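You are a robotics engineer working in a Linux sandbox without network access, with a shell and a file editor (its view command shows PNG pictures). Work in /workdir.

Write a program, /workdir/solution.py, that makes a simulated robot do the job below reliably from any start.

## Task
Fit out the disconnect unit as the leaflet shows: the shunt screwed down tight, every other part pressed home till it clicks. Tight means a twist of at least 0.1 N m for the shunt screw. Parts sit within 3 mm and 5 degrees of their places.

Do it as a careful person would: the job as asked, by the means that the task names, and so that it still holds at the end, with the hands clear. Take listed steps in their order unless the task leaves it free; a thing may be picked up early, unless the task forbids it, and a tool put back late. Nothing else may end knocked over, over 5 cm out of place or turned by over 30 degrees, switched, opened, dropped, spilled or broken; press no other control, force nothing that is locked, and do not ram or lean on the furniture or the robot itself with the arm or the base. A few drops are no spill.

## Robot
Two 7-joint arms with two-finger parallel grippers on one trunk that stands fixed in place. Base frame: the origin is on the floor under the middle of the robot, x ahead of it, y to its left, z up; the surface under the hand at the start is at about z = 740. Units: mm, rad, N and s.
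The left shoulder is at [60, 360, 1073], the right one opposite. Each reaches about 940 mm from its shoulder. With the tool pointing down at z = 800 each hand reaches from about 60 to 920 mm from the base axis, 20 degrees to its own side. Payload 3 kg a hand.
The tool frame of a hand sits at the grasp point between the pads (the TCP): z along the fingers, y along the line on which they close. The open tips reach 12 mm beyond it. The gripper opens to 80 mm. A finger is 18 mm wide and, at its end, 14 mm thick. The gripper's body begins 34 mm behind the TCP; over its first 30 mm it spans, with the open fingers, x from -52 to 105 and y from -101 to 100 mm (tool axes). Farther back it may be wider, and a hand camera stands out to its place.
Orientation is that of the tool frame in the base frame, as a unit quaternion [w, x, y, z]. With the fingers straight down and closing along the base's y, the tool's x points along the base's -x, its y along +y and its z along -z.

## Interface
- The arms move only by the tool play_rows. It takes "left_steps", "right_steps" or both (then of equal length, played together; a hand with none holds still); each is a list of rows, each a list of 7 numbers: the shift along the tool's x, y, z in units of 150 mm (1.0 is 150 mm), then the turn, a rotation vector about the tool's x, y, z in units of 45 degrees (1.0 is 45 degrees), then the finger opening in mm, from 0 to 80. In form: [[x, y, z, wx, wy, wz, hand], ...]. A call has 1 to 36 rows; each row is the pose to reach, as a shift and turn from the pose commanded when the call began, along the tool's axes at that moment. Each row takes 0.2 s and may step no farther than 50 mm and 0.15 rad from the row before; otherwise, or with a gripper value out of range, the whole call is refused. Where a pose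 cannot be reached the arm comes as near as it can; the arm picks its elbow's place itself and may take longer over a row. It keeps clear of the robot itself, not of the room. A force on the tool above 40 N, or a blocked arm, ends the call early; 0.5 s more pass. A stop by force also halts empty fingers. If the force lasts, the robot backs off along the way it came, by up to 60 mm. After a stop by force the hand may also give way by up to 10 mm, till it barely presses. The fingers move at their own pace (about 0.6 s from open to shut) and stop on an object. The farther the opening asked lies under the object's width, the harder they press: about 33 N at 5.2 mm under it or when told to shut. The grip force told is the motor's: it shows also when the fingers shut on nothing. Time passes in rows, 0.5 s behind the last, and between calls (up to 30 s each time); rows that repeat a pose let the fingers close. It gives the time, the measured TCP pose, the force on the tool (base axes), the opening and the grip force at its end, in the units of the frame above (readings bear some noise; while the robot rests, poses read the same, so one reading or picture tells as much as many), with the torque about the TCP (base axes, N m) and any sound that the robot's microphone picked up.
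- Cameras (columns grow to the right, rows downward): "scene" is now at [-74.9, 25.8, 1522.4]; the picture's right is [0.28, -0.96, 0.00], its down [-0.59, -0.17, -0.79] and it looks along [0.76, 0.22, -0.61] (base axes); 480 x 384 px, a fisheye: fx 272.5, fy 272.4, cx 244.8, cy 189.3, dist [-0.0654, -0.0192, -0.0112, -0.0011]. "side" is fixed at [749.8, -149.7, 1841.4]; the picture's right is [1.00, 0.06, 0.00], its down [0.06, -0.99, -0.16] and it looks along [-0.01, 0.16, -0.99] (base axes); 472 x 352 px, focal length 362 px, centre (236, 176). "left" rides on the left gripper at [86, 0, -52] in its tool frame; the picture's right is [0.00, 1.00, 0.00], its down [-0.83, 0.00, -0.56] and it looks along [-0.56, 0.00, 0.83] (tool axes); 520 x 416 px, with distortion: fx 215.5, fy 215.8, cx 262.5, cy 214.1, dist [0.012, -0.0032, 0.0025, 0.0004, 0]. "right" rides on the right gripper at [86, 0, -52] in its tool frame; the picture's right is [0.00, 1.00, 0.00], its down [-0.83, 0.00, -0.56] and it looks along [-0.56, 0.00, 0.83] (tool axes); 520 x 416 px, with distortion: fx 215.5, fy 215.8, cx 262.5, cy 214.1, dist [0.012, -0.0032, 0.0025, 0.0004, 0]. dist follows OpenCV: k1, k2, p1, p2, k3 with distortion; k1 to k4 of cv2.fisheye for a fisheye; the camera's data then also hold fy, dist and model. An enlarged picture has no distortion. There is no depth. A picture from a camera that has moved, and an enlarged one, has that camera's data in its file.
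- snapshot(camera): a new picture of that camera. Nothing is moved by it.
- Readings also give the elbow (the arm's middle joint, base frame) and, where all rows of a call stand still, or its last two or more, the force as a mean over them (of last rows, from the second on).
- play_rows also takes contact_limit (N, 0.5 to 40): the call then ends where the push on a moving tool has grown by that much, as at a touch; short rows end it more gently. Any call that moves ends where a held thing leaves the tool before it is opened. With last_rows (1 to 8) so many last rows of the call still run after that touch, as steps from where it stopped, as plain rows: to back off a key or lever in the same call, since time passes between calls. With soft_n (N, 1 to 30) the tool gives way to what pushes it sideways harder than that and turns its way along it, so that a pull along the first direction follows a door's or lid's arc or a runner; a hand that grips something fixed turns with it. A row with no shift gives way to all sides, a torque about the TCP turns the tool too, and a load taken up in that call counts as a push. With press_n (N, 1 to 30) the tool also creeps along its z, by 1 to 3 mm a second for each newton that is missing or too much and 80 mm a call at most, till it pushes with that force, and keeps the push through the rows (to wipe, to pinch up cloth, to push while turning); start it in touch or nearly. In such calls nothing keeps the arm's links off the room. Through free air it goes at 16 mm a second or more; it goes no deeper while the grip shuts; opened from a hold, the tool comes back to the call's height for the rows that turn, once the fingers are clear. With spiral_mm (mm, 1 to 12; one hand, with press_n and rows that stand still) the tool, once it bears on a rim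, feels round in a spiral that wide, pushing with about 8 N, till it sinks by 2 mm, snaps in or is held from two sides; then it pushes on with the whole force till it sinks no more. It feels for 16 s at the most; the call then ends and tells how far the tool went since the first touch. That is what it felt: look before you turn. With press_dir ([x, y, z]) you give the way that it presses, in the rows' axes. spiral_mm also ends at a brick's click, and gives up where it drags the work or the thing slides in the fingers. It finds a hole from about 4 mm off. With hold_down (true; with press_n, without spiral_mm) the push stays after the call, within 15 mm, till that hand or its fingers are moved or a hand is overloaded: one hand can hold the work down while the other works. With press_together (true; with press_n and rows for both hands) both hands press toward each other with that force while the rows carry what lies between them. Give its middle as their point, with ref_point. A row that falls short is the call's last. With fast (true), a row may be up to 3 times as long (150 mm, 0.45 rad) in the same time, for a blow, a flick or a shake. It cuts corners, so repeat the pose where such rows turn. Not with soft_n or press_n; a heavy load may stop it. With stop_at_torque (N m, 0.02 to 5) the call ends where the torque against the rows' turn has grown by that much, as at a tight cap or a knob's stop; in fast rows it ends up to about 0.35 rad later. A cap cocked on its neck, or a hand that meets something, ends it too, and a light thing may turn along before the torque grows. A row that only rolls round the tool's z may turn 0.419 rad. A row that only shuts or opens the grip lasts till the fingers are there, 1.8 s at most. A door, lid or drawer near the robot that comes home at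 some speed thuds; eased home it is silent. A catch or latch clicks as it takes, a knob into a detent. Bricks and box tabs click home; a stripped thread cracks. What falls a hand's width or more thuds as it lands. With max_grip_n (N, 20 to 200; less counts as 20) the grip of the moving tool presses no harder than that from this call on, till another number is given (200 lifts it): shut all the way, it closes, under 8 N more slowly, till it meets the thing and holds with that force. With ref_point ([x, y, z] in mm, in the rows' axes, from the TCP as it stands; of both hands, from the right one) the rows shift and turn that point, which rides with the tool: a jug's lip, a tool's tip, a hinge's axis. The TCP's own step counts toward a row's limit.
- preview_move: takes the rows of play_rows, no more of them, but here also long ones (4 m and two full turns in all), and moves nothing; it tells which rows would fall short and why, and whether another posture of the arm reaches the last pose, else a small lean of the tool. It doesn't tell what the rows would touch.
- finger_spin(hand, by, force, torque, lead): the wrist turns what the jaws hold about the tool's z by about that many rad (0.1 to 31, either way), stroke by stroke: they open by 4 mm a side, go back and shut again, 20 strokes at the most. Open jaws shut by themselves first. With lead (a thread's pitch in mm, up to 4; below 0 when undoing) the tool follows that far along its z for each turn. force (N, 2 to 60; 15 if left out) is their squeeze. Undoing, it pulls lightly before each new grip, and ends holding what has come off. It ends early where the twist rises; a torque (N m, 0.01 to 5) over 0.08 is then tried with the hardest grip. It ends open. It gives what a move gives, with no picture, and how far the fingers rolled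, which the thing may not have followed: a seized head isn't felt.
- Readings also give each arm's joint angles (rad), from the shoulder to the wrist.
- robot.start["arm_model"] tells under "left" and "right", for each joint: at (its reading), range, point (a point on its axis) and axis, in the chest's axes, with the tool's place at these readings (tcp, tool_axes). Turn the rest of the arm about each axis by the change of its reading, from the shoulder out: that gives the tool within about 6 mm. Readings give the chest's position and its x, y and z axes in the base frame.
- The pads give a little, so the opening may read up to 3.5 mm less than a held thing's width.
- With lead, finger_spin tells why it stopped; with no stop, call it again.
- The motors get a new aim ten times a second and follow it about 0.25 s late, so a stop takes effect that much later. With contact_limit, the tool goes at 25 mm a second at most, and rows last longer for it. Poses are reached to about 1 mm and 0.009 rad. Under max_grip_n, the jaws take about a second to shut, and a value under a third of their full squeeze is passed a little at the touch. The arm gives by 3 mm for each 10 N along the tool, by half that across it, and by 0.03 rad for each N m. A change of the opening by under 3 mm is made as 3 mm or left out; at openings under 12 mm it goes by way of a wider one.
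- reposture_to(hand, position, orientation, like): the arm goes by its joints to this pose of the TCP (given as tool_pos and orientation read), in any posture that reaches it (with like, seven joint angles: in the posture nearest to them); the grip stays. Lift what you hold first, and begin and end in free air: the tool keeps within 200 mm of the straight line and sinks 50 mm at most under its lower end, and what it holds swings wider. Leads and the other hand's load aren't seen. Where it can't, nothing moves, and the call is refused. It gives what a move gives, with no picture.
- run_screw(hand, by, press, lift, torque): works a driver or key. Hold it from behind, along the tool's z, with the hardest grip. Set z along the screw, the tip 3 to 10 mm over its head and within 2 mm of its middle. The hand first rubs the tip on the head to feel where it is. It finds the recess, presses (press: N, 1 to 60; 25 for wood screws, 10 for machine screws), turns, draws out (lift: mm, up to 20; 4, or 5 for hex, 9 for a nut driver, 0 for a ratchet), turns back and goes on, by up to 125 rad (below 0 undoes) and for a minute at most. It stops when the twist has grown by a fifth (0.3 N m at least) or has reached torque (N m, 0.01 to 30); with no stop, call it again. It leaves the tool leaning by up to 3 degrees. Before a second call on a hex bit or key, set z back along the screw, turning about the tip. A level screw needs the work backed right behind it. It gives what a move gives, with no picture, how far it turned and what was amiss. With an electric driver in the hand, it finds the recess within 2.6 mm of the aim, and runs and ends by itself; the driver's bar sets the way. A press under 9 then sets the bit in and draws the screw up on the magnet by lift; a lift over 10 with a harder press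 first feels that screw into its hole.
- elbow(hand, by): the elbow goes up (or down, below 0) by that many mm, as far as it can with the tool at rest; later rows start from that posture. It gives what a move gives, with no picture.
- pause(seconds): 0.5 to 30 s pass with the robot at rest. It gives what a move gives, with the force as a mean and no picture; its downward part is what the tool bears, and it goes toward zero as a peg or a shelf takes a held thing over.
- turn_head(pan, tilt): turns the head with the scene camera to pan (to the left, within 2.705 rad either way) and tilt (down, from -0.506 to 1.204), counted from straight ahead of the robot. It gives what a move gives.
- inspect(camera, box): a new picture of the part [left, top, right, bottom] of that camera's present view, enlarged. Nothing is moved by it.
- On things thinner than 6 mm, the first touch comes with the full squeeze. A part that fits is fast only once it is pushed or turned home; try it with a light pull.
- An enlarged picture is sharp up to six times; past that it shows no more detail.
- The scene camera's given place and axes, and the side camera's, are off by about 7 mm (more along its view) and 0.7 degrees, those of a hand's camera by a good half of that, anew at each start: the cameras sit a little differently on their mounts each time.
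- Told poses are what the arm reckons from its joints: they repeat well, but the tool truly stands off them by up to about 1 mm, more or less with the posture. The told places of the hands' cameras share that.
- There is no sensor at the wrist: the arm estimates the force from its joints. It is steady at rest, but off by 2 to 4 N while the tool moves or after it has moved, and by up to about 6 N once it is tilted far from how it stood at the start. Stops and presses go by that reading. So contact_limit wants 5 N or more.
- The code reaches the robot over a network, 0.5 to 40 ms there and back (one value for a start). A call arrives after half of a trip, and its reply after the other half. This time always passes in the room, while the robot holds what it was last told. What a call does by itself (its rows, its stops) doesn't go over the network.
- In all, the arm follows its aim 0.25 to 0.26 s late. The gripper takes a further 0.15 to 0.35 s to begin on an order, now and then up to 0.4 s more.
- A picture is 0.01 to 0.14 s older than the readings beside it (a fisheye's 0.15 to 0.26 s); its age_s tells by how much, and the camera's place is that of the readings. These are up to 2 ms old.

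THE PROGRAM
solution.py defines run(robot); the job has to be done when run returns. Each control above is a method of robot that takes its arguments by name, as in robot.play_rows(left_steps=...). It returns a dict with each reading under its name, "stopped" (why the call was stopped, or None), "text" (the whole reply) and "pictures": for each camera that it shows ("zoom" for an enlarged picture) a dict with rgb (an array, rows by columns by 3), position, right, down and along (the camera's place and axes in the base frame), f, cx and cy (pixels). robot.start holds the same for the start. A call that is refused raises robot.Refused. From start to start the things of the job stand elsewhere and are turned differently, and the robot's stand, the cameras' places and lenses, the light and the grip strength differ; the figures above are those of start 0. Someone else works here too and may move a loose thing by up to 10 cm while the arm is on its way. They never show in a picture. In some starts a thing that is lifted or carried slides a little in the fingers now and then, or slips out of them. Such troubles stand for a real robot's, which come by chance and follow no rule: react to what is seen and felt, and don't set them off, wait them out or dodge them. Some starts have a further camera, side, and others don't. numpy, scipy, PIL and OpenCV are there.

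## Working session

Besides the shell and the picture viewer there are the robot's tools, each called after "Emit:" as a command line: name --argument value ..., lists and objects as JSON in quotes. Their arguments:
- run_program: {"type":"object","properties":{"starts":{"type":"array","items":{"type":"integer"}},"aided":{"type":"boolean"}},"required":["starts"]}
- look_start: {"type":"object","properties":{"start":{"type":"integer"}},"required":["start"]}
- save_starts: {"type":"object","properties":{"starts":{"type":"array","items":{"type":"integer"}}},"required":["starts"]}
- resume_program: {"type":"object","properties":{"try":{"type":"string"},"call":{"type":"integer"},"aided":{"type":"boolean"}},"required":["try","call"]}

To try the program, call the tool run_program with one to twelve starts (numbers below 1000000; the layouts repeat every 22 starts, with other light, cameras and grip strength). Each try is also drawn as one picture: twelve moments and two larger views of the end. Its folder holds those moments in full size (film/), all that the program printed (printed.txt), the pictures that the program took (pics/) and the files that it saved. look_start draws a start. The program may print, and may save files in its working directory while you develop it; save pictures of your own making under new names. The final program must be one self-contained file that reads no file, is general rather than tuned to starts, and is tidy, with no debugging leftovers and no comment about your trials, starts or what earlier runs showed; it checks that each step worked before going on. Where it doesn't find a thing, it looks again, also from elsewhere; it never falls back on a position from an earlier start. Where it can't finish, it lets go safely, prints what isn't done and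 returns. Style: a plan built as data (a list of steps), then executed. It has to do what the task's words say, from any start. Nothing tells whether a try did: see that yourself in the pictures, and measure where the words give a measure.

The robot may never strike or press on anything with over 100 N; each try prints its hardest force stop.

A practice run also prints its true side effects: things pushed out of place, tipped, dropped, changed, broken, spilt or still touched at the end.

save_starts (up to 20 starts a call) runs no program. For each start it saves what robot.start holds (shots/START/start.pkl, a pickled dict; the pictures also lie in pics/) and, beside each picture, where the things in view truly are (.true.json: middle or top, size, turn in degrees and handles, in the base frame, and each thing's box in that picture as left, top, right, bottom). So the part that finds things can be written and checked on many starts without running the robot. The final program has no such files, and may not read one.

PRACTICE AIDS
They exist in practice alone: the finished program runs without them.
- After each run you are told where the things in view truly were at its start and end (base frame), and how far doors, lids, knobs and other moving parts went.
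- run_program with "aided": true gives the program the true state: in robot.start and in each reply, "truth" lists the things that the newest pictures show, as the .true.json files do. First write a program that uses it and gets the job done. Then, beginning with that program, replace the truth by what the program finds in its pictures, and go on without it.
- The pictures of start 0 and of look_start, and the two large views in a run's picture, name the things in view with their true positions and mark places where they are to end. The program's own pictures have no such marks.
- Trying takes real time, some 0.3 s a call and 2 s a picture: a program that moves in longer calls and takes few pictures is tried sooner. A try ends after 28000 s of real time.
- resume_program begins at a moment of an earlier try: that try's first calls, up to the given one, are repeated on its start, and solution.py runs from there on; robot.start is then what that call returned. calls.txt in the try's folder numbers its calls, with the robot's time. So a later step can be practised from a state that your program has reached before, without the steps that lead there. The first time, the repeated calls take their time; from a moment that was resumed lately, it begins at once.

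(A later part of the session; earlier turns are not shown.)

```bash
cd /workdir && cat src/4_bench.py
```

```text
# ---------------------------------------------------------------- the bench

BENCH_TOP = 740.0
# Where a hand's camera looks for things: the point (y counts to the hand's own side), its distance, yaw and tilt.
LOOKOUTS = [((700, 230), 370, 180, 38), ((880, 380), 480, 180, 72), ((800, 60), 340, 180, 34), ((760, 400), 350, 150, 34),
            ((720, 200), 400, 0, 0), ((600, 100), 340, 90, 20), ((600, 400), 340, 90, 20)]
ON_BENCH = [4, 4, 0.3, 0.05, 0.05, 4]   # how far a thing that stands upright may be from where it is thought to be
LOOSE = [4, 4, 4, 4, 4, 4]

# A way to hold a thing: its pose in the tool frame, its width between the jaws, and the pose that it is brought to.
Grasp = namedtuple("Grasp", "hold width seat")


class Bench:
    """What is known about the things on the bench, and the arms' ways among them."""

    def __init__(self, robot):
        self.robot = robot
        self.arms = {side: Arm(robot, side) for side in ("left", "right")}
        self.poses = {}     # the things that stand somewhere
        self.stands = {}    # the trays and the block that they were laid out on, as (pose, boxes)
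        self.fitted = set()

    def columns(self, but=None):
        top = np.array([[[400, -900, 0], [1200, 900, BENCH_TOP]]])
        return ([(np.eye(4), top), *self.stands.values()]
                + [(pose, boxes_of(kind_of(name).solids)) for name, pose in self.poses.items() if name != but])

    def note(self, name, pose):
        self.poses[name], kind = pose, kind_of(name)
        if kind.stand and name not in self.fitted and abs(pose[2, 3] - BENCH_TOP - kind.rest) < 2.5 and pose[2, 2] > 0.99:
            self.stands[name] = pose, boxes_of(kind.stand)

    def sight(self, picture, name, solids=None):
        """A thing in a picture, with all that may hide it."""
        arm, screens = picture.arm, [(picture.tool, hand_boxes(picture.opening)[:-1])]
        others = {**self.poses, **({arm.held: picture.tool @ arm.hold} if arm.held else {})}
        for other, pose in others.items():
            kind = kind_of(other)
            if other != name and (name != "unit" or distance(pose, self.poses.get(name, pose)) < 250) and other != "unit":
                screens.append((pose, boxes_of([solid for solid in kind.solids if solid.colour or not kind.clear])))
        return Sight(picture, solids or kind_of(name).solids, screens)

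    # ---- ways

    def gap(self, arm, pose, columns):
        """How far the hand and what it holds stay from the columns."""
        points = [surface_points(hand_boxes(arm.jaws), 16)]
        if arm.held:
            kind = kind_of(arm.held)
            points.append(carry(arm.hold, surface_points(boxes_of(kind.solids) - [[0, 0, kind.foot], [0, 0, 0]], 16)))
        return clearance(carry(pose, np.vstack(points)), columns)

    def travel(self, arm, goal):
        """Takes the hand to the goal, over whatever stands between and within the arm's reach."""
        start, columns = arm.aim, self.columns()
        needed = min(20, self.gap(arm, start, columns) - 1, self.gap(arm, goal, columns) - 1)
        lowest_slack = min(0, arm.slack(start), arm.slack(goal)) - 6

        def drawn_in(pose, height, pull):
            inward = (arm.shoulder - pose[:3, 3])[:2]
            return shift(*inward * pull / norm(inward), max(0, BENCH_TOP + height - pose[2, 3])) @ pose

        ways = sorted(itertools.product((0, 140, 190, 240, 290, 340, 400, 460), (0, 40, 80, 140, 220)), key=sum)
        for height, pull in ways:
            stops = [start, drawn_in(start, height, 0), drawn_in(start, height, pull), drawn_in(goal, height, pull),
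                     drawn_in(goal, height, 0), goal]
            for route in (stops, stops[:1] + stops[2:4] + stops[5:]):
                route = [start] + [b for a, b in zip(route, route[1:]) if not np.allclose(a, b)]
                poses = [pose for a, b in zip(route, route[1:]) for pose in arm.between(a, b, 20)]
                if (all(arm.slack(pose) >= lowest_slack for pose in poses)
                        and all(self.gap(arm, pose, columns) >= needed for pose in poses)):
                    return arm.move(*route[1:], goal)
        raise Trouble(f"the {arm.side} arm finds no free way")

    def park(self, arm):
        goal = shift(440, 420 * arm.sign, 1090) @ pointing(-90 * arm.sign, 0)
        if distance(arm.pose, goal) > 5:
            self.travel(arm, goal)

    def use(self, side):
        """The arm of that side, with the other one out of its way."""
        self.park(self.arms["left" if side == "right" else "right"])
        return self.arms[side]

    def view(self, arm, point, away=150.0):
        """Takes the camera to where it looks at the point, turning the hand as little as may be."""
        columns, yaw = self.columns(), arm.yaw(arm.aim)
        choices = [(abs(turned - yaw) / 30 + abs(tilt - 20) / 10 + more / 15, arm.facing(point, away + more, turned, tilt))
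                   for turned in (yaw, *np.arange(0, 200, 30) * -arm.sign) for tilt in range(-20, 60, 10) for more in (0, 60, 150)]
        for _, pose in sorted(choices, key=lambda choice: choice[0]):
            if arm.slack(pose) > 5 and self.gap(arm, pose, columns) > 25:
                return self.travel(arm, pose)
        raise Trouble(f"the {arm.side} camera cannot get a view")

    # ---- finding

    def close_look(self, arm, name, pose, margin=8.0):
        corners = np.vstack([solid.corners for solid in kind_of(name).solids if solid.colour])
        return arm.look(carry(pose, corners), margin)

    def measure(self, arm, name, guess, spread=ON_BENCH, radius=6.0):
        """The thing's pose from where the camera is now, or None if it isn't seen near the guess."""
        sight = self.sight(self.close_look(arm, name, guess, radius + 3), name)
        near = align(sight, guess, radius)
        eye = sight.picture.camera[:3, 3]
        near[:3, 3] = eye + (near[:3, 3] - eye) * (guess[2, 3] - eye[2]) / (near[2, 3] - eye[2])
        pose, share = fit_pose([sight], near, spread)
        return pose if share > 0.6 else None

    def spot(self, arm, picture, name):
        """Looks for a thing all over a picture and checks the likeliest places in enlarged ones. Returns whether it is found."""
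        kind = kind_of(name)
        taken = [(pose, boxes_of(kind_of(other).solids)) for other, pose in self.poses.items() if other != name]

        def free(places):
            free = (abs(places - (760, 0)) < (290, 620)).all(1)
            for pose, boxes in taken:
                local = carry(inv(pose), np.c_[places, np.full(len(places), pose[2, 3])])[:, None, :2]
                free &= ~((local > boxes[:, 0, :2]) & (local < boxes[:, 1, :2])).all(2).any(1)
            return free

        best, least = None, 0.68
        for guess in search(picture, kind, [shift(z=BENCH_TOP + kind.rest)], free):
            sight = Sight(self.close_look(arm, name, guess, 14), kind.solids, [])
            whole = len(outline(sight, inv(sight.picture.camera) @ guess, margin=-999).points)
            pose, share = fit_pose([sight], guess, [5, 5, 2, 0.3, 0.3, 6], (4, 3, 2, 1.2, 0.8))
            share *= len(outline(sight, inv(sight.picture.camera) @ pose).points) / max(whole, 1)
            if share > least:
                best, least = pose, share
            if least > 0.85:
                break
        if best is not None:
            self.note(name, shift(*best[:2, 3], BENCH_TOP + kind.rest) @ turn(z=heading(best)))
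        return best is not None

    def find(self, arm, names):
        """Looks for the things from one lookout after another. Returns those that it did not find."""
        for name in names:
            self.poses.pop(name, None)
        for (x, y), away, yaw, tilt in LOOKOUTS:
            if names:
                arm.jaws = arm.jaws if arm.held else 80.0
                self.travel(arm, arm.facing((x, y * arm.sign, BENCH_TOP), away, -yaw * arm.sign, tilt))
                picture = arm.look()
                names = [name for name in names if not self.spot(arm, picture, name)]
        return names

    def calibrate(self, arm):
        """Works out how the camera sits on the hand: its turn from three views of the unit, its place from the fingers."""
        unit, sights, seen = self.poses["unit"], [], []
        for yaw, tilt, opening in ((180, 30, 30), (90, -15, 55), (0, -12, 76)):
            arm.jaws, columns = float(opening), self.columns()
            views = (arm.facing(carry(unit, (0, 0, 45)), away, -yaw * arm.sign, tilt) for away in range(170, 400, 30))
            self.travel(arm, next(pose for pose in views if self.gap(arm, pose, columns) > 25))
            sights.append(self.sight(arm.look(), "unit"))
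            pose, _ = fit_pose(sights[-1:], align(sights[-1], unit, 24), [15, 15, 15, 1, 1, 2], (5, 4, 3, 2, 1.2, 0.7))
            seen.append(inv(sights[-1].picture.camera) @ pose)
        pictures = [sight.picture for sight in sights]

        def unit_views(numbers):
            return [inv(picture.tool @ arm.told_mount @ offset(numbers)) @ unit @ offset(numbers[6:]) for picture in pictures]

        spread, corners = np.array([4, 4, 6, 0.6, 0.6, 0.6, 8, 8, 1, 0.1, 0.1, 3]), [[-80, -30, 47], [-80, 30, 47], [80, 0, 60]]
        start = least_squares(lambda numbers: np.r_[numbers / spread, np.ravel(
            [carry(a, corners) - carry(b, corners) for a, b in zip(unit_views(numbers), seen)])], np.zeros(12)).x
        numbers, share = fit(sights, unit_views, spread, (2, 1.2, 0.7, 0.5), start)
        mount = arm.told_mount @ offset(numbers)
        fingers = [Sight(picture, finger_solids(picture.opening), []) for picture in pictures]
        finer, finger_share = fit(fingers, lambda six: [inv(mount @ offset(six))] * 3, [1, 1, 1, 0.02, 0.02, 0.05], (2, 1.2, 0.8, 0.5))
        if share < 0.6 or finger_share < 0.4:
            raise Trouble(f"the {arm.side} camera does not show the unit and the fingers where they should be")
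        arm.mount, self.poses["unit"] = mount @ offset(finer), unit @ offset(numbers[6:])
        log("calibrated", arm.side, numbers, share, finer, finger_share)  # DEV

    # ---- grasps

    def choose_grasp(self, arm, name, seat):
        """The best way to take the thing from where it stands to the seat, or None."""
        kind, pose = kind_of(name), self.poses[name]
        here = self.columns()
        seats = [seat @ turn(z=angle) for angle in range(0, 360, kind.symmetry)]
        middle = kind.solids[0].corners.mean(0) if kind.clear else np.zeros(3)
        choices = []
        for (rank, (yaw, width, height)), flip, tilt, higher, goal in itertools.product(
                enumerate(kind.grips), (0, 180), range(-45, 46, 3), (0, 2, 4), seats):
            tool = shift(*middle[:2], height + higher) @ pointing(yaw + flip, tilt) @ shift(z=-PAD_DEPTH)
            slack = min(arm.slack(raised(end @ tool, lift)) for end in (pose, goal) for lift in (0, 45))
            if slack >= 0:
                choices.append((2 * rank + abs(tilt) / 9 + higher / 2 + max(0, 12 - slack) / 8, Grasp(inv(tool), width, goal)))
        best, least = None, np.inf
        for cost, grasp in sorted(choices, key=lambda choice: choice[0]):
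            if cost < least:
                there = self.columns(but=name) + [(grasp.seat, boxes_of(kind.solids))]
                for end, columns, opening in ((pose, here, grasp.width + 9), (grasp.seat, there, grasp.width + 4)):
                    fingers, body = (clearance(carry(end @ inv(grasp.hold), points), columns) for points in arm.body_points(opening))
                    cost += 3 * max(0, 2 - fingers) + max(0, 14 - body) / 2 if fingers > -0.5 and body > 3 else np.inf
                if cost < least:
                    best, least = grasp, cost
        return best
```

```bash
cd /workdir && cat src/5_steps.py src/6_driver.py; cat build.sh; cat dev/h.py dev/t1.py dev/off.py dev/o8.py dev/draw.py
```

```text
# ---------------------------------------------------------------- picking and placing

HOVER = 45.0


def look_in_hand(bench, arm):
    """Sees how the held thing sits between the jaws now. Returns the picture."""
    tool = arm.pose
    sight = bench.sight(bench.close_look(arm, arm.held, tool @ arm.hold, 10), arm.held)
    tool = sight.picture.tool
    pose, share = fit_pose([sight], tool @ arm.hold, [2, 0.3, 2, 0.4, 4, 0.4], about=tool @ shift(z=PAD_DEPTH))
    log("in hand", arm.held, difference(inv(arm.hold), inv(pose) @ tool), round(share, 2), keep=(sight, pose))  # DEV
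    arm.hold = inv(tool) @ pose


def pick(bench, arm, name, seat):
    """Takes the thing in a way that suits the seat, and lifts it. Returns the grasp."""
    for _ in range(6):
        if name not in bench.poses and bench.find(arm, [name]):
            raise Trouble(f"the {name} is not to be found")
        pose, grasp = bench.poses[name], bench.choose_grasp(arm, name, seat)
        if grasp is None:
            return None
        arm.jaws = grasp.width + 9.0
        bench.travel(arm, raised(pose @ inv(grasp.hold), HOVER))
        seen = bench.measure(arm, name, pose)
        if seen is None:
            del bench.poses[name]
            continue
        bench.note(name, seen)
        log("seen", name, difference(pose, seen), "tool", six(seen @ inv(grasp.hold)))  # DEV
        if distance(pose, seen) > 4 or norm(difference(pose, seen)[3:]) > 5:
            continue
        tool = seen @ inv(grasp.hold)
        arm.move(raised(tool, 20))
        if not arm.feel_to(tool, 10):
            arm.move(raised(arm.aim, HOVER))
            continue
        arm.hold = inv(arm.pose) @ seen
        arm.set_jaws(0)
        arm.held = name
        del bench.poses[name]
        look_in_hand(bench, arm)  # DEV
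        arm.move(raised(tool, 15), step=6)
        arm.move(raised(tool, HOVER))
        look_in_hand(bench, arm)
        return grasp
    raise Trouble(f"the {name} could not be picked up")


def measure_unit(bench, arm):
    """The unit's pose as this arm reckons it in its present posture."""
    sight = bench.sight(arm.look(), "unit")
    pose, share = fit_pose([sight], bench.poses["unit"], [1.5, 1.5, 0.7, 0.05, 0.05, 0.3], (2, 1.2, 0.7, 0.5))
    log("unit", difference(bench.poses["unit"], pose), round(share, 2), keep=(sight, pose))  # DEV
    return pose


def bring(bench, arm, grasp):
    """Brings the held thing to just over its seat. Returns the seat as this arm reckons it."""
    foot = kind_of(arm.held).foot
    bench.travel(arm, raised(grasp.seat @ inv(arm.hold), foot + 25))
    look_in_hand(bench, arm)
    seat = measure_unit(bench, arm) @ inv(bench.poses["unit"]) @ grasp.seat
    arm.move(raised(seat @ inv(arm.hold), foot + 5))
    return seat


def let_go(bench, arm, grasp, pose):
    name, arm.held = arm.held, None
    arm.set_jaws(grasp.width + 4)
    bench.note(name, pose)
    arm.move(raised(arm.aim, 20), step=10)
    arm.move(raised(arm.aim, HOVER - 20))


# ---------------------------------------------------------------- the driver

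# Where the driver's tip is while it passes from hand to hand.
MEETING = shift(560, -120, BENCH_TOP + 85)


def hand_over(bench, giver, taker, hold):
    """The taker grips the driver so that it has this pose in its tool frame; the giver lets go and draws back."""
    taker.jaws, guess = 72.0, giver.pose @ giver.hold
    taker.move(guess @ inv(hold) @ shift(z=-45))
    sight = bench.sight(bench.close_look(taker, "driver", guess), "driver")
    sight.screens.append((giver.pose, hand_boxes(giver.opening)))
    seen, share = fit_pose([sight], guess, [2, 2, 2, 1, 1, 1], (5, 3, 2, 1.2, 0.7), about=giver.pose)
    log("meeting", taker.side, difference(guess, seen), round(share, 2), keep=(sight, seen))  # DEV
    taker.move(seen @ inv(hold), step=12)
    taker.set_jaws(0)
    taker.held, taker.hold = "driver", inv(taker.pose) @ seen
    giver.held = None
    giver.set_jaws(72)
    giver.move(giver.aim @ shift(z=-45), step=15)


def regrip_driver(bench, hold):
    """The right hand gets a new grip on the driver while the left one holds it from the side."""
    right, left = bench.arms["right"], bench.arms["left"]
    bench.travel(right, right_at_meeting(right.hold))
    beside = MEETING @ shift(z=135) @ pointing(-90, -90) @ shift(z=-PAD_DEPTH)
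    left.jaws = 72.0
    bench.travel(left, shift(y=250) @ beside)
    hand_over(bench, right, left, inv(beside) @ right.pose @ right.hold)
    hand_over(bench, left, right, hold)
    left.move(shift(y=250) @ beside)
    bench.park(left)


def right_at_meeting(hold):
    tool = MEETING @ inv(hold)
    return MEETING @ turn(z=90 * round((180 - heading(tool)) / 90)) @ inv(hold)


#!/bin/bash
cd /workdir; cat src/[0-9]*.py > solution.py
for f in "$@"; do cat dev/$f.py >> solution.py; done
python3 -m py_compile solution.py && wc -l solution.py


import pickle, time, os, re
np.set_printoptions(precision=2,suppress=True,linewidth=170)
class Spy:
    def __init__(s,r): s.r=r; s.start=r.start; s.Refused=r.Refused; s.n=0; s.t=0; s.verbose=False; s.last=None
    def __getattr__(s,k):
        f=getattr(s.r,k)
        def g(**kw):
            r=f(**kw); s.n+=1; s.t=r.get('time_s',s.t); s.last=r
            if k not in('inspect','snapshot','preview_move'):
                side=kw.get('hand') or ('left' if 'left_steps' in kw else 'right')
                o={a:(np.round(b,2).tolist() if a=='press_dir' else b) for a,b in kw.items() if not a.endswith('_steps') and a!='hand'}
                extra=' / '.join(l for l in r['text'].split('\n') if l.strip() and not re.match(r'(left|right)_|time_s|chest|head pan|\w+ joints allow',l))
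                line=f"  [{s.n}] {s.t} {k} {side[0]} {o if o else ''} p{r[side+'_tool_pos']} F{r[side+'_wrist_force']} o{r[side+'_opening']} g{r[side+'_grip_force']} {extra}"
                open('trace.txt','a').write(line+'\n')
                if s.verbose and (o or r['stopped'] or 'sound' in r['text']): print(line)
            return r
        return g
SPY=None; KEPT=[0]
def log(*a,keep=None):
    t=' '.join(str(x) for x in a)
    if keep is not None:
        KEPT[0]+=1; n='k%03d'%KEPT[0]; t+=' '+n
        sight,pose=keep; cv2.imwrite(n+'.jpg',drawn(sight,pose,k=1.5))
        p=sight.picture
        pickle.dump(dict(image=np.clip(p.image+.5,0,255).astype(np.uint8),focal=p.focal,centre=p.centre,tool=p.tool,opening=p.opening,mount=p.arm.mount,side=p.arm.side,pose=pose,screens=sight.screens,what=t),open(n+'.pkl','wb'))
    open('trace.txt','a').write(t+'\n')
    if SPY is None or SPY.verbose: print(t)
def save_state(bench,tag):
    st={k:v for k,v in bench.__dict__.items() if k not in('robot','arms')}
    st['arms']={s:{k:v for k,v in a.__dict__.items() if k not in('robot',)} for s,a in bench.arms.items()}
    st['n']=SPY.n
    pickle.dump(st,open('state_%s.pkl'%tag,'wb')); log('STATE',tag,'call',SPY.n,'t',SPY.t)
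def load_state(robot,path):
    st=pickle.load(open(path,'rb')); b=Bench.__new__(Bench); SPY.n=st.pop('n'); arms=st.pop('arms'); b.__dict__.update(st); b.robot=robot; b.arms={}
    for s,d in arms.items():
        a=Arm.__new__(Arm); a.__dict__.update(d); a.robot=robot; b.arms[s]=a
    return b
def spy(robot,verbose=True):
    global SPY
    SPY=Spy(robot); SPY.verbose=verbose; return SPY
def snap(arm,name,points=None,margin=10):
    p=arm.look(points,margin); cv2.imwrite(name+'.png',np.clip(p.image,0,255).astype(np.uint8)[:,:,::-1])
    pickle.dump(dict(image=np.clip(p.image+.5,0,255).astype(np.uint8),focal=p.focal,centre=p.centre,tool=p.tool,opening=p.opening,mount=arm.mount,side=arm.side,pose=p.tool@arm.hold if arm.held else None),open(name+'.pkl','wb'))
def run(robot):
    robot=spy(robot); b=load_state(robot,'/workdir/runs/011_start2/state_ready.pkl')
    b.note('driver',raised(b.poses['block'],6))
    R=b.use('right'); U=b.poses['unit']
    g=pick(b,R,'shunt',U@shift(5,-37,47.8))
    seat=bring(b,R,g)
    goal=seat@inv(R.hold)
    R.feel_to(raised(goal,-2)); print('left to go',(R.pose-goal)[:3,3])
    R.press(10,1); print('left to go',(R.pose-goal)[:3,3])
    let_go(b,R,g,seat); b.fitted.add('shunt')
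    s=b.measure(R,'shunt',seat,[1,1,2,1,1,1]); print('after',None if s is None else difference(seat,s))
    snap(R,'shunt',carry(seat,[[-40,-13,0],[40,13,20]]))
    save_state(b,'shunt')
    KINDS['driver'].foot=0
    global HOVER
    HOVER=45
    name='driver'; pose=b.poses[name]
    g=b.choose_grasp(R,name,MEETING); R.jaws=66.
    b.travel(R,raised(pose@inv(g.hold),45))
    sight=b.sight(R.look(),name)
    seen,share=fit_pose([sight],pose,[4,4,.3,1,1,4],(6,4,3,2,1,.6),about=pose); log('driver',difference(pose,seen),share,six(seen@inv(g.hold)),keep=(sight,seen))
    tool=seen@inv(g.hold); R.move(raised(tool,25)); R.feel_to(tool,10)
    R.hold=inv(R.pose)@seen; R.set_jaws(0); R.held=name; del b.poses[name]
    look_in_hand(b,R)
    R.move(raised(tool,85),step=10)
    look_in_hand(b,R)
    save_state(b,'lifted')
    yaw=heading(inv(g.hold))
    regrip_driver(b,inv(shift(z=198)@pointing(yaw,0)@shift(z=-PAD_DEPTH)))
    look_in_hand(b,R)
    snap(R,'tip0',carry(R.pose@R.hold,[[0,0,0],[0,0,40]]))
    save_state(b,'inline')
    scr=b.poses['screw 1']
    b.travel(R,shift(*scr[:2,3],scr[2,3]+4+10)@turn(z=heading(R.pose@R.hold))@inv(R.hold))
    snap(R,'tip1',carry(R.pose@R.hold,[[0,0,-15],[0,0,30]]))
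    snap(R,'tip2')
    save_state(b,'overscrew')
# offline helpers: loads the built source, fake arms, drawing
import sys,glob,pickle,time,json
sys.path.insert(0,'/workdir/dev')
from mont import mont
src=''.join(open(f).read() for f in sorted(glob.glob('/workdir/src/[0-9]*.py')))
exec(compile(src,'solution','exec'),globals())
exec(open('/workdir/dev/draw.py').read(),globals())
class FakeArm: pass
def oldpic(name,arm):
    p=pickle.load(open('/workdir/runs/006_start1/'+name+'.pkl','rb')); arm.opening=p['open']; arm.pose=shift(*p['tp']); arm.pose[:3,:3]=p['tR']
    return Picture(p,arm)
def startarm(s,side):
    class R: pass
    r=R(); r.start=pickle.load(open(f'/workdir/shots/{s}/start.pkl','rb')); return Arm(r,side)
def gathered(s):
    d=pickle.load(open(glob.glob(f'/workdir/runs/0[01][09]_start{s}/data.pkl')[0],'rb'))
    class R: pass
    r=R(); r.start=d['start']; arms={x:Arm(r,x) for x in ('right','left')}; pics={}
    for a in arms.values(): a.told_mount[:3,3]=86,0,-52
    for n,p in d.items():
        if n!='start':
            a=arms['right' if n.startswith('right') else 'left']; a.opening=p['open']; a.pose=camera_pose(p)@inv(a.told_mount); pics[n]=Picture(p,a); pics[n].raw=p['rgb'][:,:,::-1]
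    return arms,pics,d['start']
def kept(path):
    d=pickle.load(open('/workdir/runs/'+path+'.pkl','rb')); p=Picture.__new__(Picture); a=FakeArm(); a.mount=d['mount']
    p.image=d['image'].astype(np.float32); p.focal=d['focal']; p.centre=d['centre']; p.tool=d['tool']; p.opening=d['opening']; p.arm=a
    return p,d
from off import *
def log(*a): pass
TN={'shunt':'copper shunt','screw 1':'shunt screw','screw 2':'shunt screw','cartridge fuse':'cartridge fuse','resistor':'precharge resistor','white relay':'heater relay','orange relay':'precharge relay','blue fuse':'large blade fuse','red fuse':'large blade fuse','cover':'clear cover','service plug':'service plug','driver':'electric cross screwdriver'}
SEATS={'shunt':shift(5,-37,47.8),'resistor':shift(25,37,45.4),'cartridge fuse':shift(10,0,50),'white relay':shift(-42,30,48),'orange relay':shift(-88,30,48),'blue fuse':shift(-62,-28,47),'red fuse':shift(-92,-28,47),'cover':shift(0,0,30),'service plug':shift(84,0,79)}
def truthbench(s):
    class R: pass
    r=R(); r.start=pickle.load(open(f'/workdir/shots/{s}/start.pkl','rb')); b=Bench(r)
    T={}
    for s2 in (s,s+22):
      for f in glob.glob(f'/workdir/shots/{s2}/pics/000_*.true.json'):
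        for t in json.load(open(f))['things']:
            if s2==s or t['name'] not in T: T.setdefault(t['name'],{})[tuple(t['centre'])]=t
    b.poses['unit']=shift(769.5,-50,740)@turn(z=-90)
    for n,tn in TN.items():
        if tn not in T: print('missing',n); continue
        ts=sorted(T[tn].values(),key=lambda t:t['centre'][1]); t=ts[-1] if n in('red fuse','screw 1') else ts[0]
        b.note(n,shift(*t['centre'][:2],740+kind_of(n).rest)@turn(z=t['yaw']))
    if 'driver' in b.poses: b.note('block',raised(b.poses['driver'],-6))
    return b
if __name__=='__main__':
  for s in range(int(sys.argv[1]),int(sys.argv[2])):
    b=truthbench(s); out=[]; t=time.time()
    for n,seat in SEATS.items():
        a=b.arms[kind_of(n).side]; g=b.choose_grasp(a,n,b.poses['unit']@seat)
        if g is None: out.append(n[:5]+':NONE'); b.poses[n]=b.poses['unit']@seat; continue
        tool=g.seat@inv(g.hold); yaw=a.yaw(tool); tilt=wrap(difference(turn(z=yaw),tool@turn(y=180))[4])
        out.append(f"{n[:5]}:{yaw:.0f}/{tilt:.0f}/w{g.width}/h{carry(inv(g.hold),[0,0,2])[2]:.0f}")
        b.poses[n]=g.seat; b.fitted.add(n)
    print(s,' '.join(out),'%.0fs'%(time.time()-t))

np.set_printoptions(precision=2,suppress=True,linewidth=170)
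def drawn(sight,pose,img=None,k=2,view=None):
    p=sight.picture
    if img is None: img=cv2.resize(np.clip(p.image,0,255).astype(np.uint8)[:,:,::-1],None,fx=k,fy=k,interpolation=cv2.INTER_CUBIC)
    img=np.ascontiguousarray(img)
    line=outline(sight,inv(p.camera)@pose if view is None else view)
    for q in line.pixels: cv2.circle(img,tuple(int(round(v*8)) for v in (q+.5)*k-.5),8,(255,0,255),-1,cv2.LINE_AA,3)
    return img
def six(p): return np.r_[p[:3,3],Rotation.from_matrix((turn(z=-heading(p))@p)[:3,:3]).as_rotvec(degrees=True)[:2],heading(p)]
```

View /workdir/start0/pics/000_scene.png

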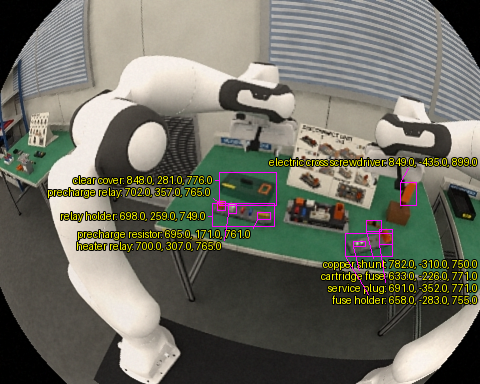

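```bash
cd /workdir && ls runs/012_start2 runs/012_start2/film; cat runs/012_start2/trace.txt | cut -c1-220 | tail -70; cat dev/o11.py
```

```text
runs/012_start2:
calls.txt
film
film.png
k001.jpg
k001.pkl
k002.jpg
k002.pkl
k003.jpg
k003.pkl
k004.jpg
k004.pkl
k005.jpg
k005.pkl
k006.jpg
k006.pkl
k007.jpg
k007.pkl
k008.jpg
k008.pkl
k009.jpg
k009.pkl
k010.jpg
k010.pkl
pics
printed.txt
shunt.pkl
shunt.png
solution.py
state_inline.pkl
state_lifted.pkl
state_overscrew.pkl
state_shunt.pkl
tip0.pkl
tip0.png
tip1.pkl
tip1.png
tip2.pkl
tip2.png
trace.txt

runs/012_start2/film:
00_0s.png
01_15s.png
02_28s.png
03_41s.png
04_59s.png
05_76s.png
06_97s.png
07_107s.png
08_119s.png
09_134s.png
10_152s.png
11_164s.png
  [97] 96.5 play_rows l  p[439.2, 421.0, 1090.6] F[1.3, 0.2, -2.0] o75.7 g0.2 
  [98] 102.0 play_rows r  p[887.0, -201.8, 807.3] F[0.6, -1.1, 0.9] o35.9 g0.1 
seen shunt [-2.89  4.04 -0.23  0.    0.   -0.45] tool [ 882.96 -204.32  762.6     0.   -156.    167.5 ]
  [100] 103.5 play_rows r  p[883.0, -204.8, 806.6] F[-0.2, -1.2, -0.6] o35.9 g0.1 
seen shunt [ 0.73 -0.06  0.1   0.    0.    0.08] tool [ 883.19 -203.62  762.7     0.   -156.01  167.58]
  [102] 104.4 play_rows r  p[882.6, -203.6, 781.6] F[0.3, -1.7, -0.7] o35.9 g0.0 
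  [103] 106.2 play_rows r {'contact_limit': 10} p[883.2, -203.7, 762.4] F[0.1, -1.8, 0.7] o35.9 g0.0 
  [104] 107.5 play_rows r  p[883.2, -203.8, 762.2] F[0.0, -1.5, 0.9] o25.4 g29.3 
in hand shunt [-2.36 -0.09 -0.51 -0.08  1.22  0.13] 1.0 k001
  [106] 108.7 play_rows r  p[883.1, -203.4, 776.8] F[-0.2, -0.7, 0.7] o25.4 g28.7 
  [107] 109.8 play_rows r  p[883.0, -203.8, 806.7] F[-0.1, -1.3, -0.8] o25.4 g28.9 
in hand shunt [-0.12  0.01  0.01  0.    0.37 -0.01] 1.0 k002
  [109] 113.3 play_rows r  p[728.6, -54.6, 834.0] F[-0.6, -0.5, -1.0] o25.4 g29.5 
in hand shunt [-0.04 -0.02 -0.02  0.01  0.18  0.03] 0.99 k003
unit [ 1.32 -1.2   0.28 -0.   -0.   -0.  ] 0.99 k004
  [112] 114.2 play_rows r  p[727.5, -56.4, 814.8] F[-0.3, -0.2, -0.5] o25.4 g29.5 
  [113] 115.3 play_rows r {'contact_limit': 7.0} p[728.7, -55.8, 812.3] F[0.0, -0.9, 0.7] o25.4 g29.0 stopped in row 2 (right hand): the force on the tool changed by as much as was asked; the commanded pose now lies on t
  [114] 116.8 play_rows r {'press_n': 10, 'press_dir': [-0.43, 0.0, 0.9]} p[729.0, -55.5, 810.0] F[-0.2, -1.8, 7.2] o25.4 g29.4 
  [115] 118.4 play_rows r  p[729.0, -55.3, 810.0] F[-0.8, -0.7, 0.5] o29.6 g0.1 
  [116] 119.5 play_rows r  p[728.2, -56.8, 825.7] F[-1.1, -0.3, -1.1] o29.6 g0.0 
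  [117] 120.2 play_rows r  p[728.6, -55.3, 830.1] F[-0.6, -0.9, -0.5] o29.6 g0.0 
  [118] 120.9 play_rows r  p[728.9, -55.2, 854.6] F[-0.7, -1.1, -0.2] o29.6 g0.1 
STATE shunt call 120 t 120.9
  [121] 125.9 play_rows r  p[855.3, -424.5, 994.9] F[-1.7, 0.0, 1.2] o65.5 g0.1 
  [122] 126.6 play_rows r  p[854.1, -425.6, 995.7] F[0.1, -0.3, -1.5] o65.5 g0.1 
driver [-0.5   4.17 -0.1  -0.23 -0.   -0.83] 0.911403985878354 [ 849.04 -426.3   950.87   -0.   -170.77 -174.1 ] k005
  [124] 127.4 play_rows r  p[849.2, -425.9, 975.8] F[-0.7, 0.7, 0.7] o65.5 g0.0 
  [125] 129.3 play_rows r {'contact_limit': 10} p[849.0, -426.6, 950.0] F[0.2, -0.2, 1.0] o65.5 g0.0 
  [126] 131.3 play_rows r  p[849.0, -426.7, 950.2] F[0.0, 0.1, 0.8] o42.1 g28.7 
in hand driver [-1.1  -0.03 -0.71 -0.2  -0.08 -0.06] 0.87 k006
  [128] 133.7 play_rows r  p[848.8, -425.6, 1035.4] F[0.2, -1.8, -3.3] o42.1 g29.0 
in hand driver [-0.03 -0.06 -0.03 -0.07 -0.   -0.02] 0.89 k007
STATE lifted call 129 t 133.7
  [130] 137.6 play_rows r  p[558.8, -119.5, 1028.6] F[0.1, -1.0, -2.6] o42.1 g28.5 
  [131] 140.7 play_rows l  p[560.4, 132.5, 959.6] F[4.2, -1.8, 1.8] o71.8 g0.1 
  [132] 142.8 play_rows l  p[560.2, -72.5, 959.3] F[4.6, -0.9, 1.8] o71.8 g0.1 
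meeting left [ 1.46  0.04  1.53 -0.1  -0.5   0.29] 0.93 k008
  [134] 144.2 play_rows l  p[559.7, -117.1, 961.1] F[4.3, 0.7, 1.5] o71.8 g0.1 
  [135] 146.0 play_rows l  p[560.5, -117.1, 960.7] F[2.9, -1.8, 2.0] o42.1 g28.8 
  [136] 147.5 play_rows r  p[558.7, -119.5, 1028.3] F[-1.3, -0.8, -1.5] o72.2 g0.0 
  [137] 148.6 play_rows r  p[552.3, -119.7, 1072.8] F[0.4, -0.1, -0.5] o72.2 g0.0 
  [138] 149.6 play_rows r  p[560.8, -118.7, 1069.3] F[-0.2, 0.5, -0.9] o72.2 g0.0 
  [139] 150.3 play_rows r  p[560.0, -119.9, 1070.4] F[-0.7, -0.4, 1.0] o72.2 g0.0 
meeting right [-2.04  4.08 -1.99  0.45  0.59 -0.25] 0.84 k009
  [141] 151.7 play_rows r  p[557.4, -119.9, 1024.0] F[-0.7, -0.7, 2.5] o71.8 g0.1 
  [142] 153.5 play_rows r  p[557.2, -119.9, 1023.1] F[-0.6, 0.5, -0.6] o42.1 g28.7 
  [143] 154.8 play_rows l  p[559.7, -117.5, 960.9] F[4.7, -1.3, 1.2] o72.2 g0.1 
  [144] 156.1 play_rows l  p[559.3, -72.8, 961.7] F[4.2, -4.3, 1.4] o72.2 g0.1 
  [145] 158.0 play_rows l  p[560.4, 132.1, 960.1] F[4.0, -2.9, 1.8] o72.2 g0.1 
  [146] 161.2 play_rows l  p[440.6, 420.3, 1090.1] F[-0.4, -2.9, -1.5] o72.2 g0.1 
in hand driver [-2.33 -0.22  0.24 -0.25  0.21  0.02] 0.98 k010
STATE inline call 148 t 161.2
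  [149] 164.2 play_rows r  p[640.0, -299.1, 980.2] F[-0.6, 0.0, 0.0] o42.1 g29.2 
STATE overscrew call 151 t 164.2
from off import *
names=['k005','k006','k007','k008','k009','k010','tip0','tip2']
P=[kept('012_start2/'+n) for n in names]
def solids(q):
    w=41.8+q[0]; r=5.6+q[1]; b=3+q[2]; lo=116+q[3]; hi=219.5
    rings=[(ring(w-2*l,w-2*l,max(r-l,.3)),z) for z,l in ((lo,q[4]+1),(lo+q[4]+1,0),(hi-b,0),(hi-b*.29,b*.29),(hi,b))]
    return [Solid('orange',np.vstack([np.c_[p,np.full(len(p),z)] for p,z in rings])),mark('dark',0,0,12+q[5],2+q[6],hi),mark('dark',0,0,2+q[6],12+q[5],hi)]
def cost(q,show=False):
    S=solids(q); res=[]; ims=[]
    for (p,d),n in zip(P,names):
        if n=='tip0': continue
        scr=d.get('screens',[(p.tool,hand_boxes(p.opening)[:-1])]); s=Sight(p,S,scr)
        pose,sh=fit_pose([s],d['pose'],[3,3,3,1,1,1],(1.5,1,.6,.5),about=d['pose']@shift(z=190))
        line=outline(s,inv(p.camera)@pose); sc=p.focal/carry(inv(p.camera)@pose,line.points)[:,2]
        e,w=find_edges(p,line,3); m=((line.pixels-e)*line.normals).sum(1)/sc
        res.append(np.mean(w*np.minimum(m**2,.3**2)+(1-w)*.09))
        if show:
            print(n,round(sh,2),difference(d['pose'],pose),np.sqrt(res[-1]).round(3))
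            if n in('k010','k008'): ims.append(drawn(s,pose,k=1.6))
            if n=='k010':
                hold=inv(p.tool)@pose
                for m in ('tip0','tip1'):
                    p2,_=kept('012_start2/'+m); ims.append(drawn(Sight(p2,[block('dark',0,0,6,6,10,88,3),block('dark',0,0,1,1,0,2,.5)],[]),p2.tool@hold,k=1.6))
    if show: mont(ims,'../view/m1.png',2,1)
    return np.mean(res)
from scipy.optimize import minimize
r=minimize(cost,np.zeros(7),method='Nelder-Mead',options=dict(maxfev=150,initial_simplex=np.vstack([np.zeros(7),np.diag([.5,1.5,1.5,1.5,1,1.5,.5])])))
print(r.x,np.sqrt(r.fun),np.sqrt(cost(np.zeros(7)))); cost(r.x,True)
```

```bash
cd /workdir && grep -n "def run" -A22 runs/011_start2/solution.py | head -40; grep -n "" runs/011_start2/printed.txt | cut -c1-200 | head -30
```

```text
920:def run(robot):
921-    robot=spy(robot); b=Bench(robot)
922-    R=b.use('right')
923-    print('missing',b.find(R,['unit','block','driver','shunt','cartridge fuse','service plug','screw 1','screw 2']))
924-    b.calibrate(R)
925-    L=b.use('left')
926-    print('missing',b.find(L,['cover','resistor','white relay','orange relay','blue fuse','red fuse']))
927-    b.calibrate(L)
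928-    for n,p in b.poses.items(): print(n,six(p)[[0,1,2,5]])
929-    save_state(b,'ready')
930-    U=b.poses['unit']
931-    for name,seat in (('blue fuse',shift(-62,-28,47)),('white relay',shift(-42,30,48))):
932-        g=pick(b,L,name,U@seat)
933-        seat=bring(b,L,g)
934-        goal=seat@inv(L.hold); print('goal',goal[:3,3])
935-        L.feel_to(raised(goal,-2)); print('left to go',(L.pose-goal)[:3,3])
936-        for f in (12,28):
937-            L.press(f,3); print('left to go',(L.pose-goal)[:3,3])
938-        look_in_hand(b,L)
939-        let_go(b,L,g,seat); b.fitted.add(name)
940-        s=b.measure(L,name,seat,[1,1,3,1,1,1]); print('after',None if s is None else difference(seat,s))
1:missing ['driver']
2:calibrated right [ 0.52  1.82  3.46  0.1  -0.08  0.22  0.06 -0.19 -0.33  0.02  0.01 -0.27] 0.9837796493693187 [ 0.61  0.98 -0.21 -0.    0.    0.01] 0.7632523763467177
3:missing []
4:calibrated left [-0.34 -1.09 -7.91  0.11 -0.11 -0.3  -0.75  0.32  0.23  0.01  0.01  0.03] 0.9717171717171718 [-0.13  1.07 -0.07 -0.    0.    0.01] 0.736258494623239
5:unit [769.5  -49.59 739.91 -89.87]
6:block [ 854.24 -425.18  740.     96.73]
7:shunt [ 888.31 -202.51  740.     77.95]
8:cartridge fuse [ 626.46 -238.27  771.    106.4 ]
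9:service plug [ 665.08 -371.25  766.8   106.4 ]
10:screw 1 [ 643.31 -298.93  766.     -0.13]
11:screw 2 [ 651.96 -328.11  766.     -0.01]
12:cover [830.12 269.14 740.   -91.39]
13:resistor [696.8 171.5 758.  105.5]
14:white relay [661.23 299.96 758.   -74.66]
15:orange relay [647.91 347.91 758.   -74.83]
16:blue fuse [682.94 221.93 758.   105.65]
17:red fuse [673.81 253.87 758.   105.96]
18:STATE ready call 96 t 91.5
19:seen blue fuse [ 0.28 -0.52  0.2   0.   -0.    0.26] tool [ 683.36  222.34  773.2    -0.    180.   -164.09]
20:  [101] 100.6 play_rows l {'contact_limit': 10} p[683.3, 222.6, 773.7] F[0.4, -1.7, 2.3] o17.9 g0.0 left joints allow a turn about the tool's z of: [1.571, -5.236]
21:in hand blue fuse [-2.45  0.16  0.8  -0.16  0.2   0.08] 0.97 k001
22:in hand blue fuse [-0.28  0.    0.29 -0.1  -0.35  0.02] 0.84 k002
23:in hand blue fuse [-0.2  -0.01  0.17 -0.08 -0.43 -0.  ] 0.79 k003
24:unit [-0.05 -0.62  0.23  0.    0.02  0.04] 0.93 k004
25:goal [737.73  12.45 801.41]
26:  [111] 108.5 play_rows l {'contact_limit': 7.0} p[738.0, 12.6, 813.6] F[-0.3, 1.0, 1.5] o8.2 g29.1 left joints allow a turn about the tool's z of: [1.222, -5.061] / stopped in row 4 (left hand): t
27:left to go [ 0.27  0.15 12.19]
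28:  [112] 112.0 play_rows l {'press_n': 12, 'press_dir': [0.01, -0.0, 1.0]} p[739.9, 12.4, 808.7] F[-0.8, -0.8, 12.6] o8.2 g29.0 left joints allow a turn about the tool's z of: [1.222, -5.061]
29:left to go [ 2.17 -0.05  7.29]
30:  [113] 115.5 play_rows l {'press_n': 28, 'press_dir': [-0.0, -0.0, 1.0]} p[740.3, 12.2, 803.3] F[-6.5, 3.0, 28.1] o8.2 g29.2 left joints allow a turn about the tool's z of: [1.222, -5.061] / heard
```

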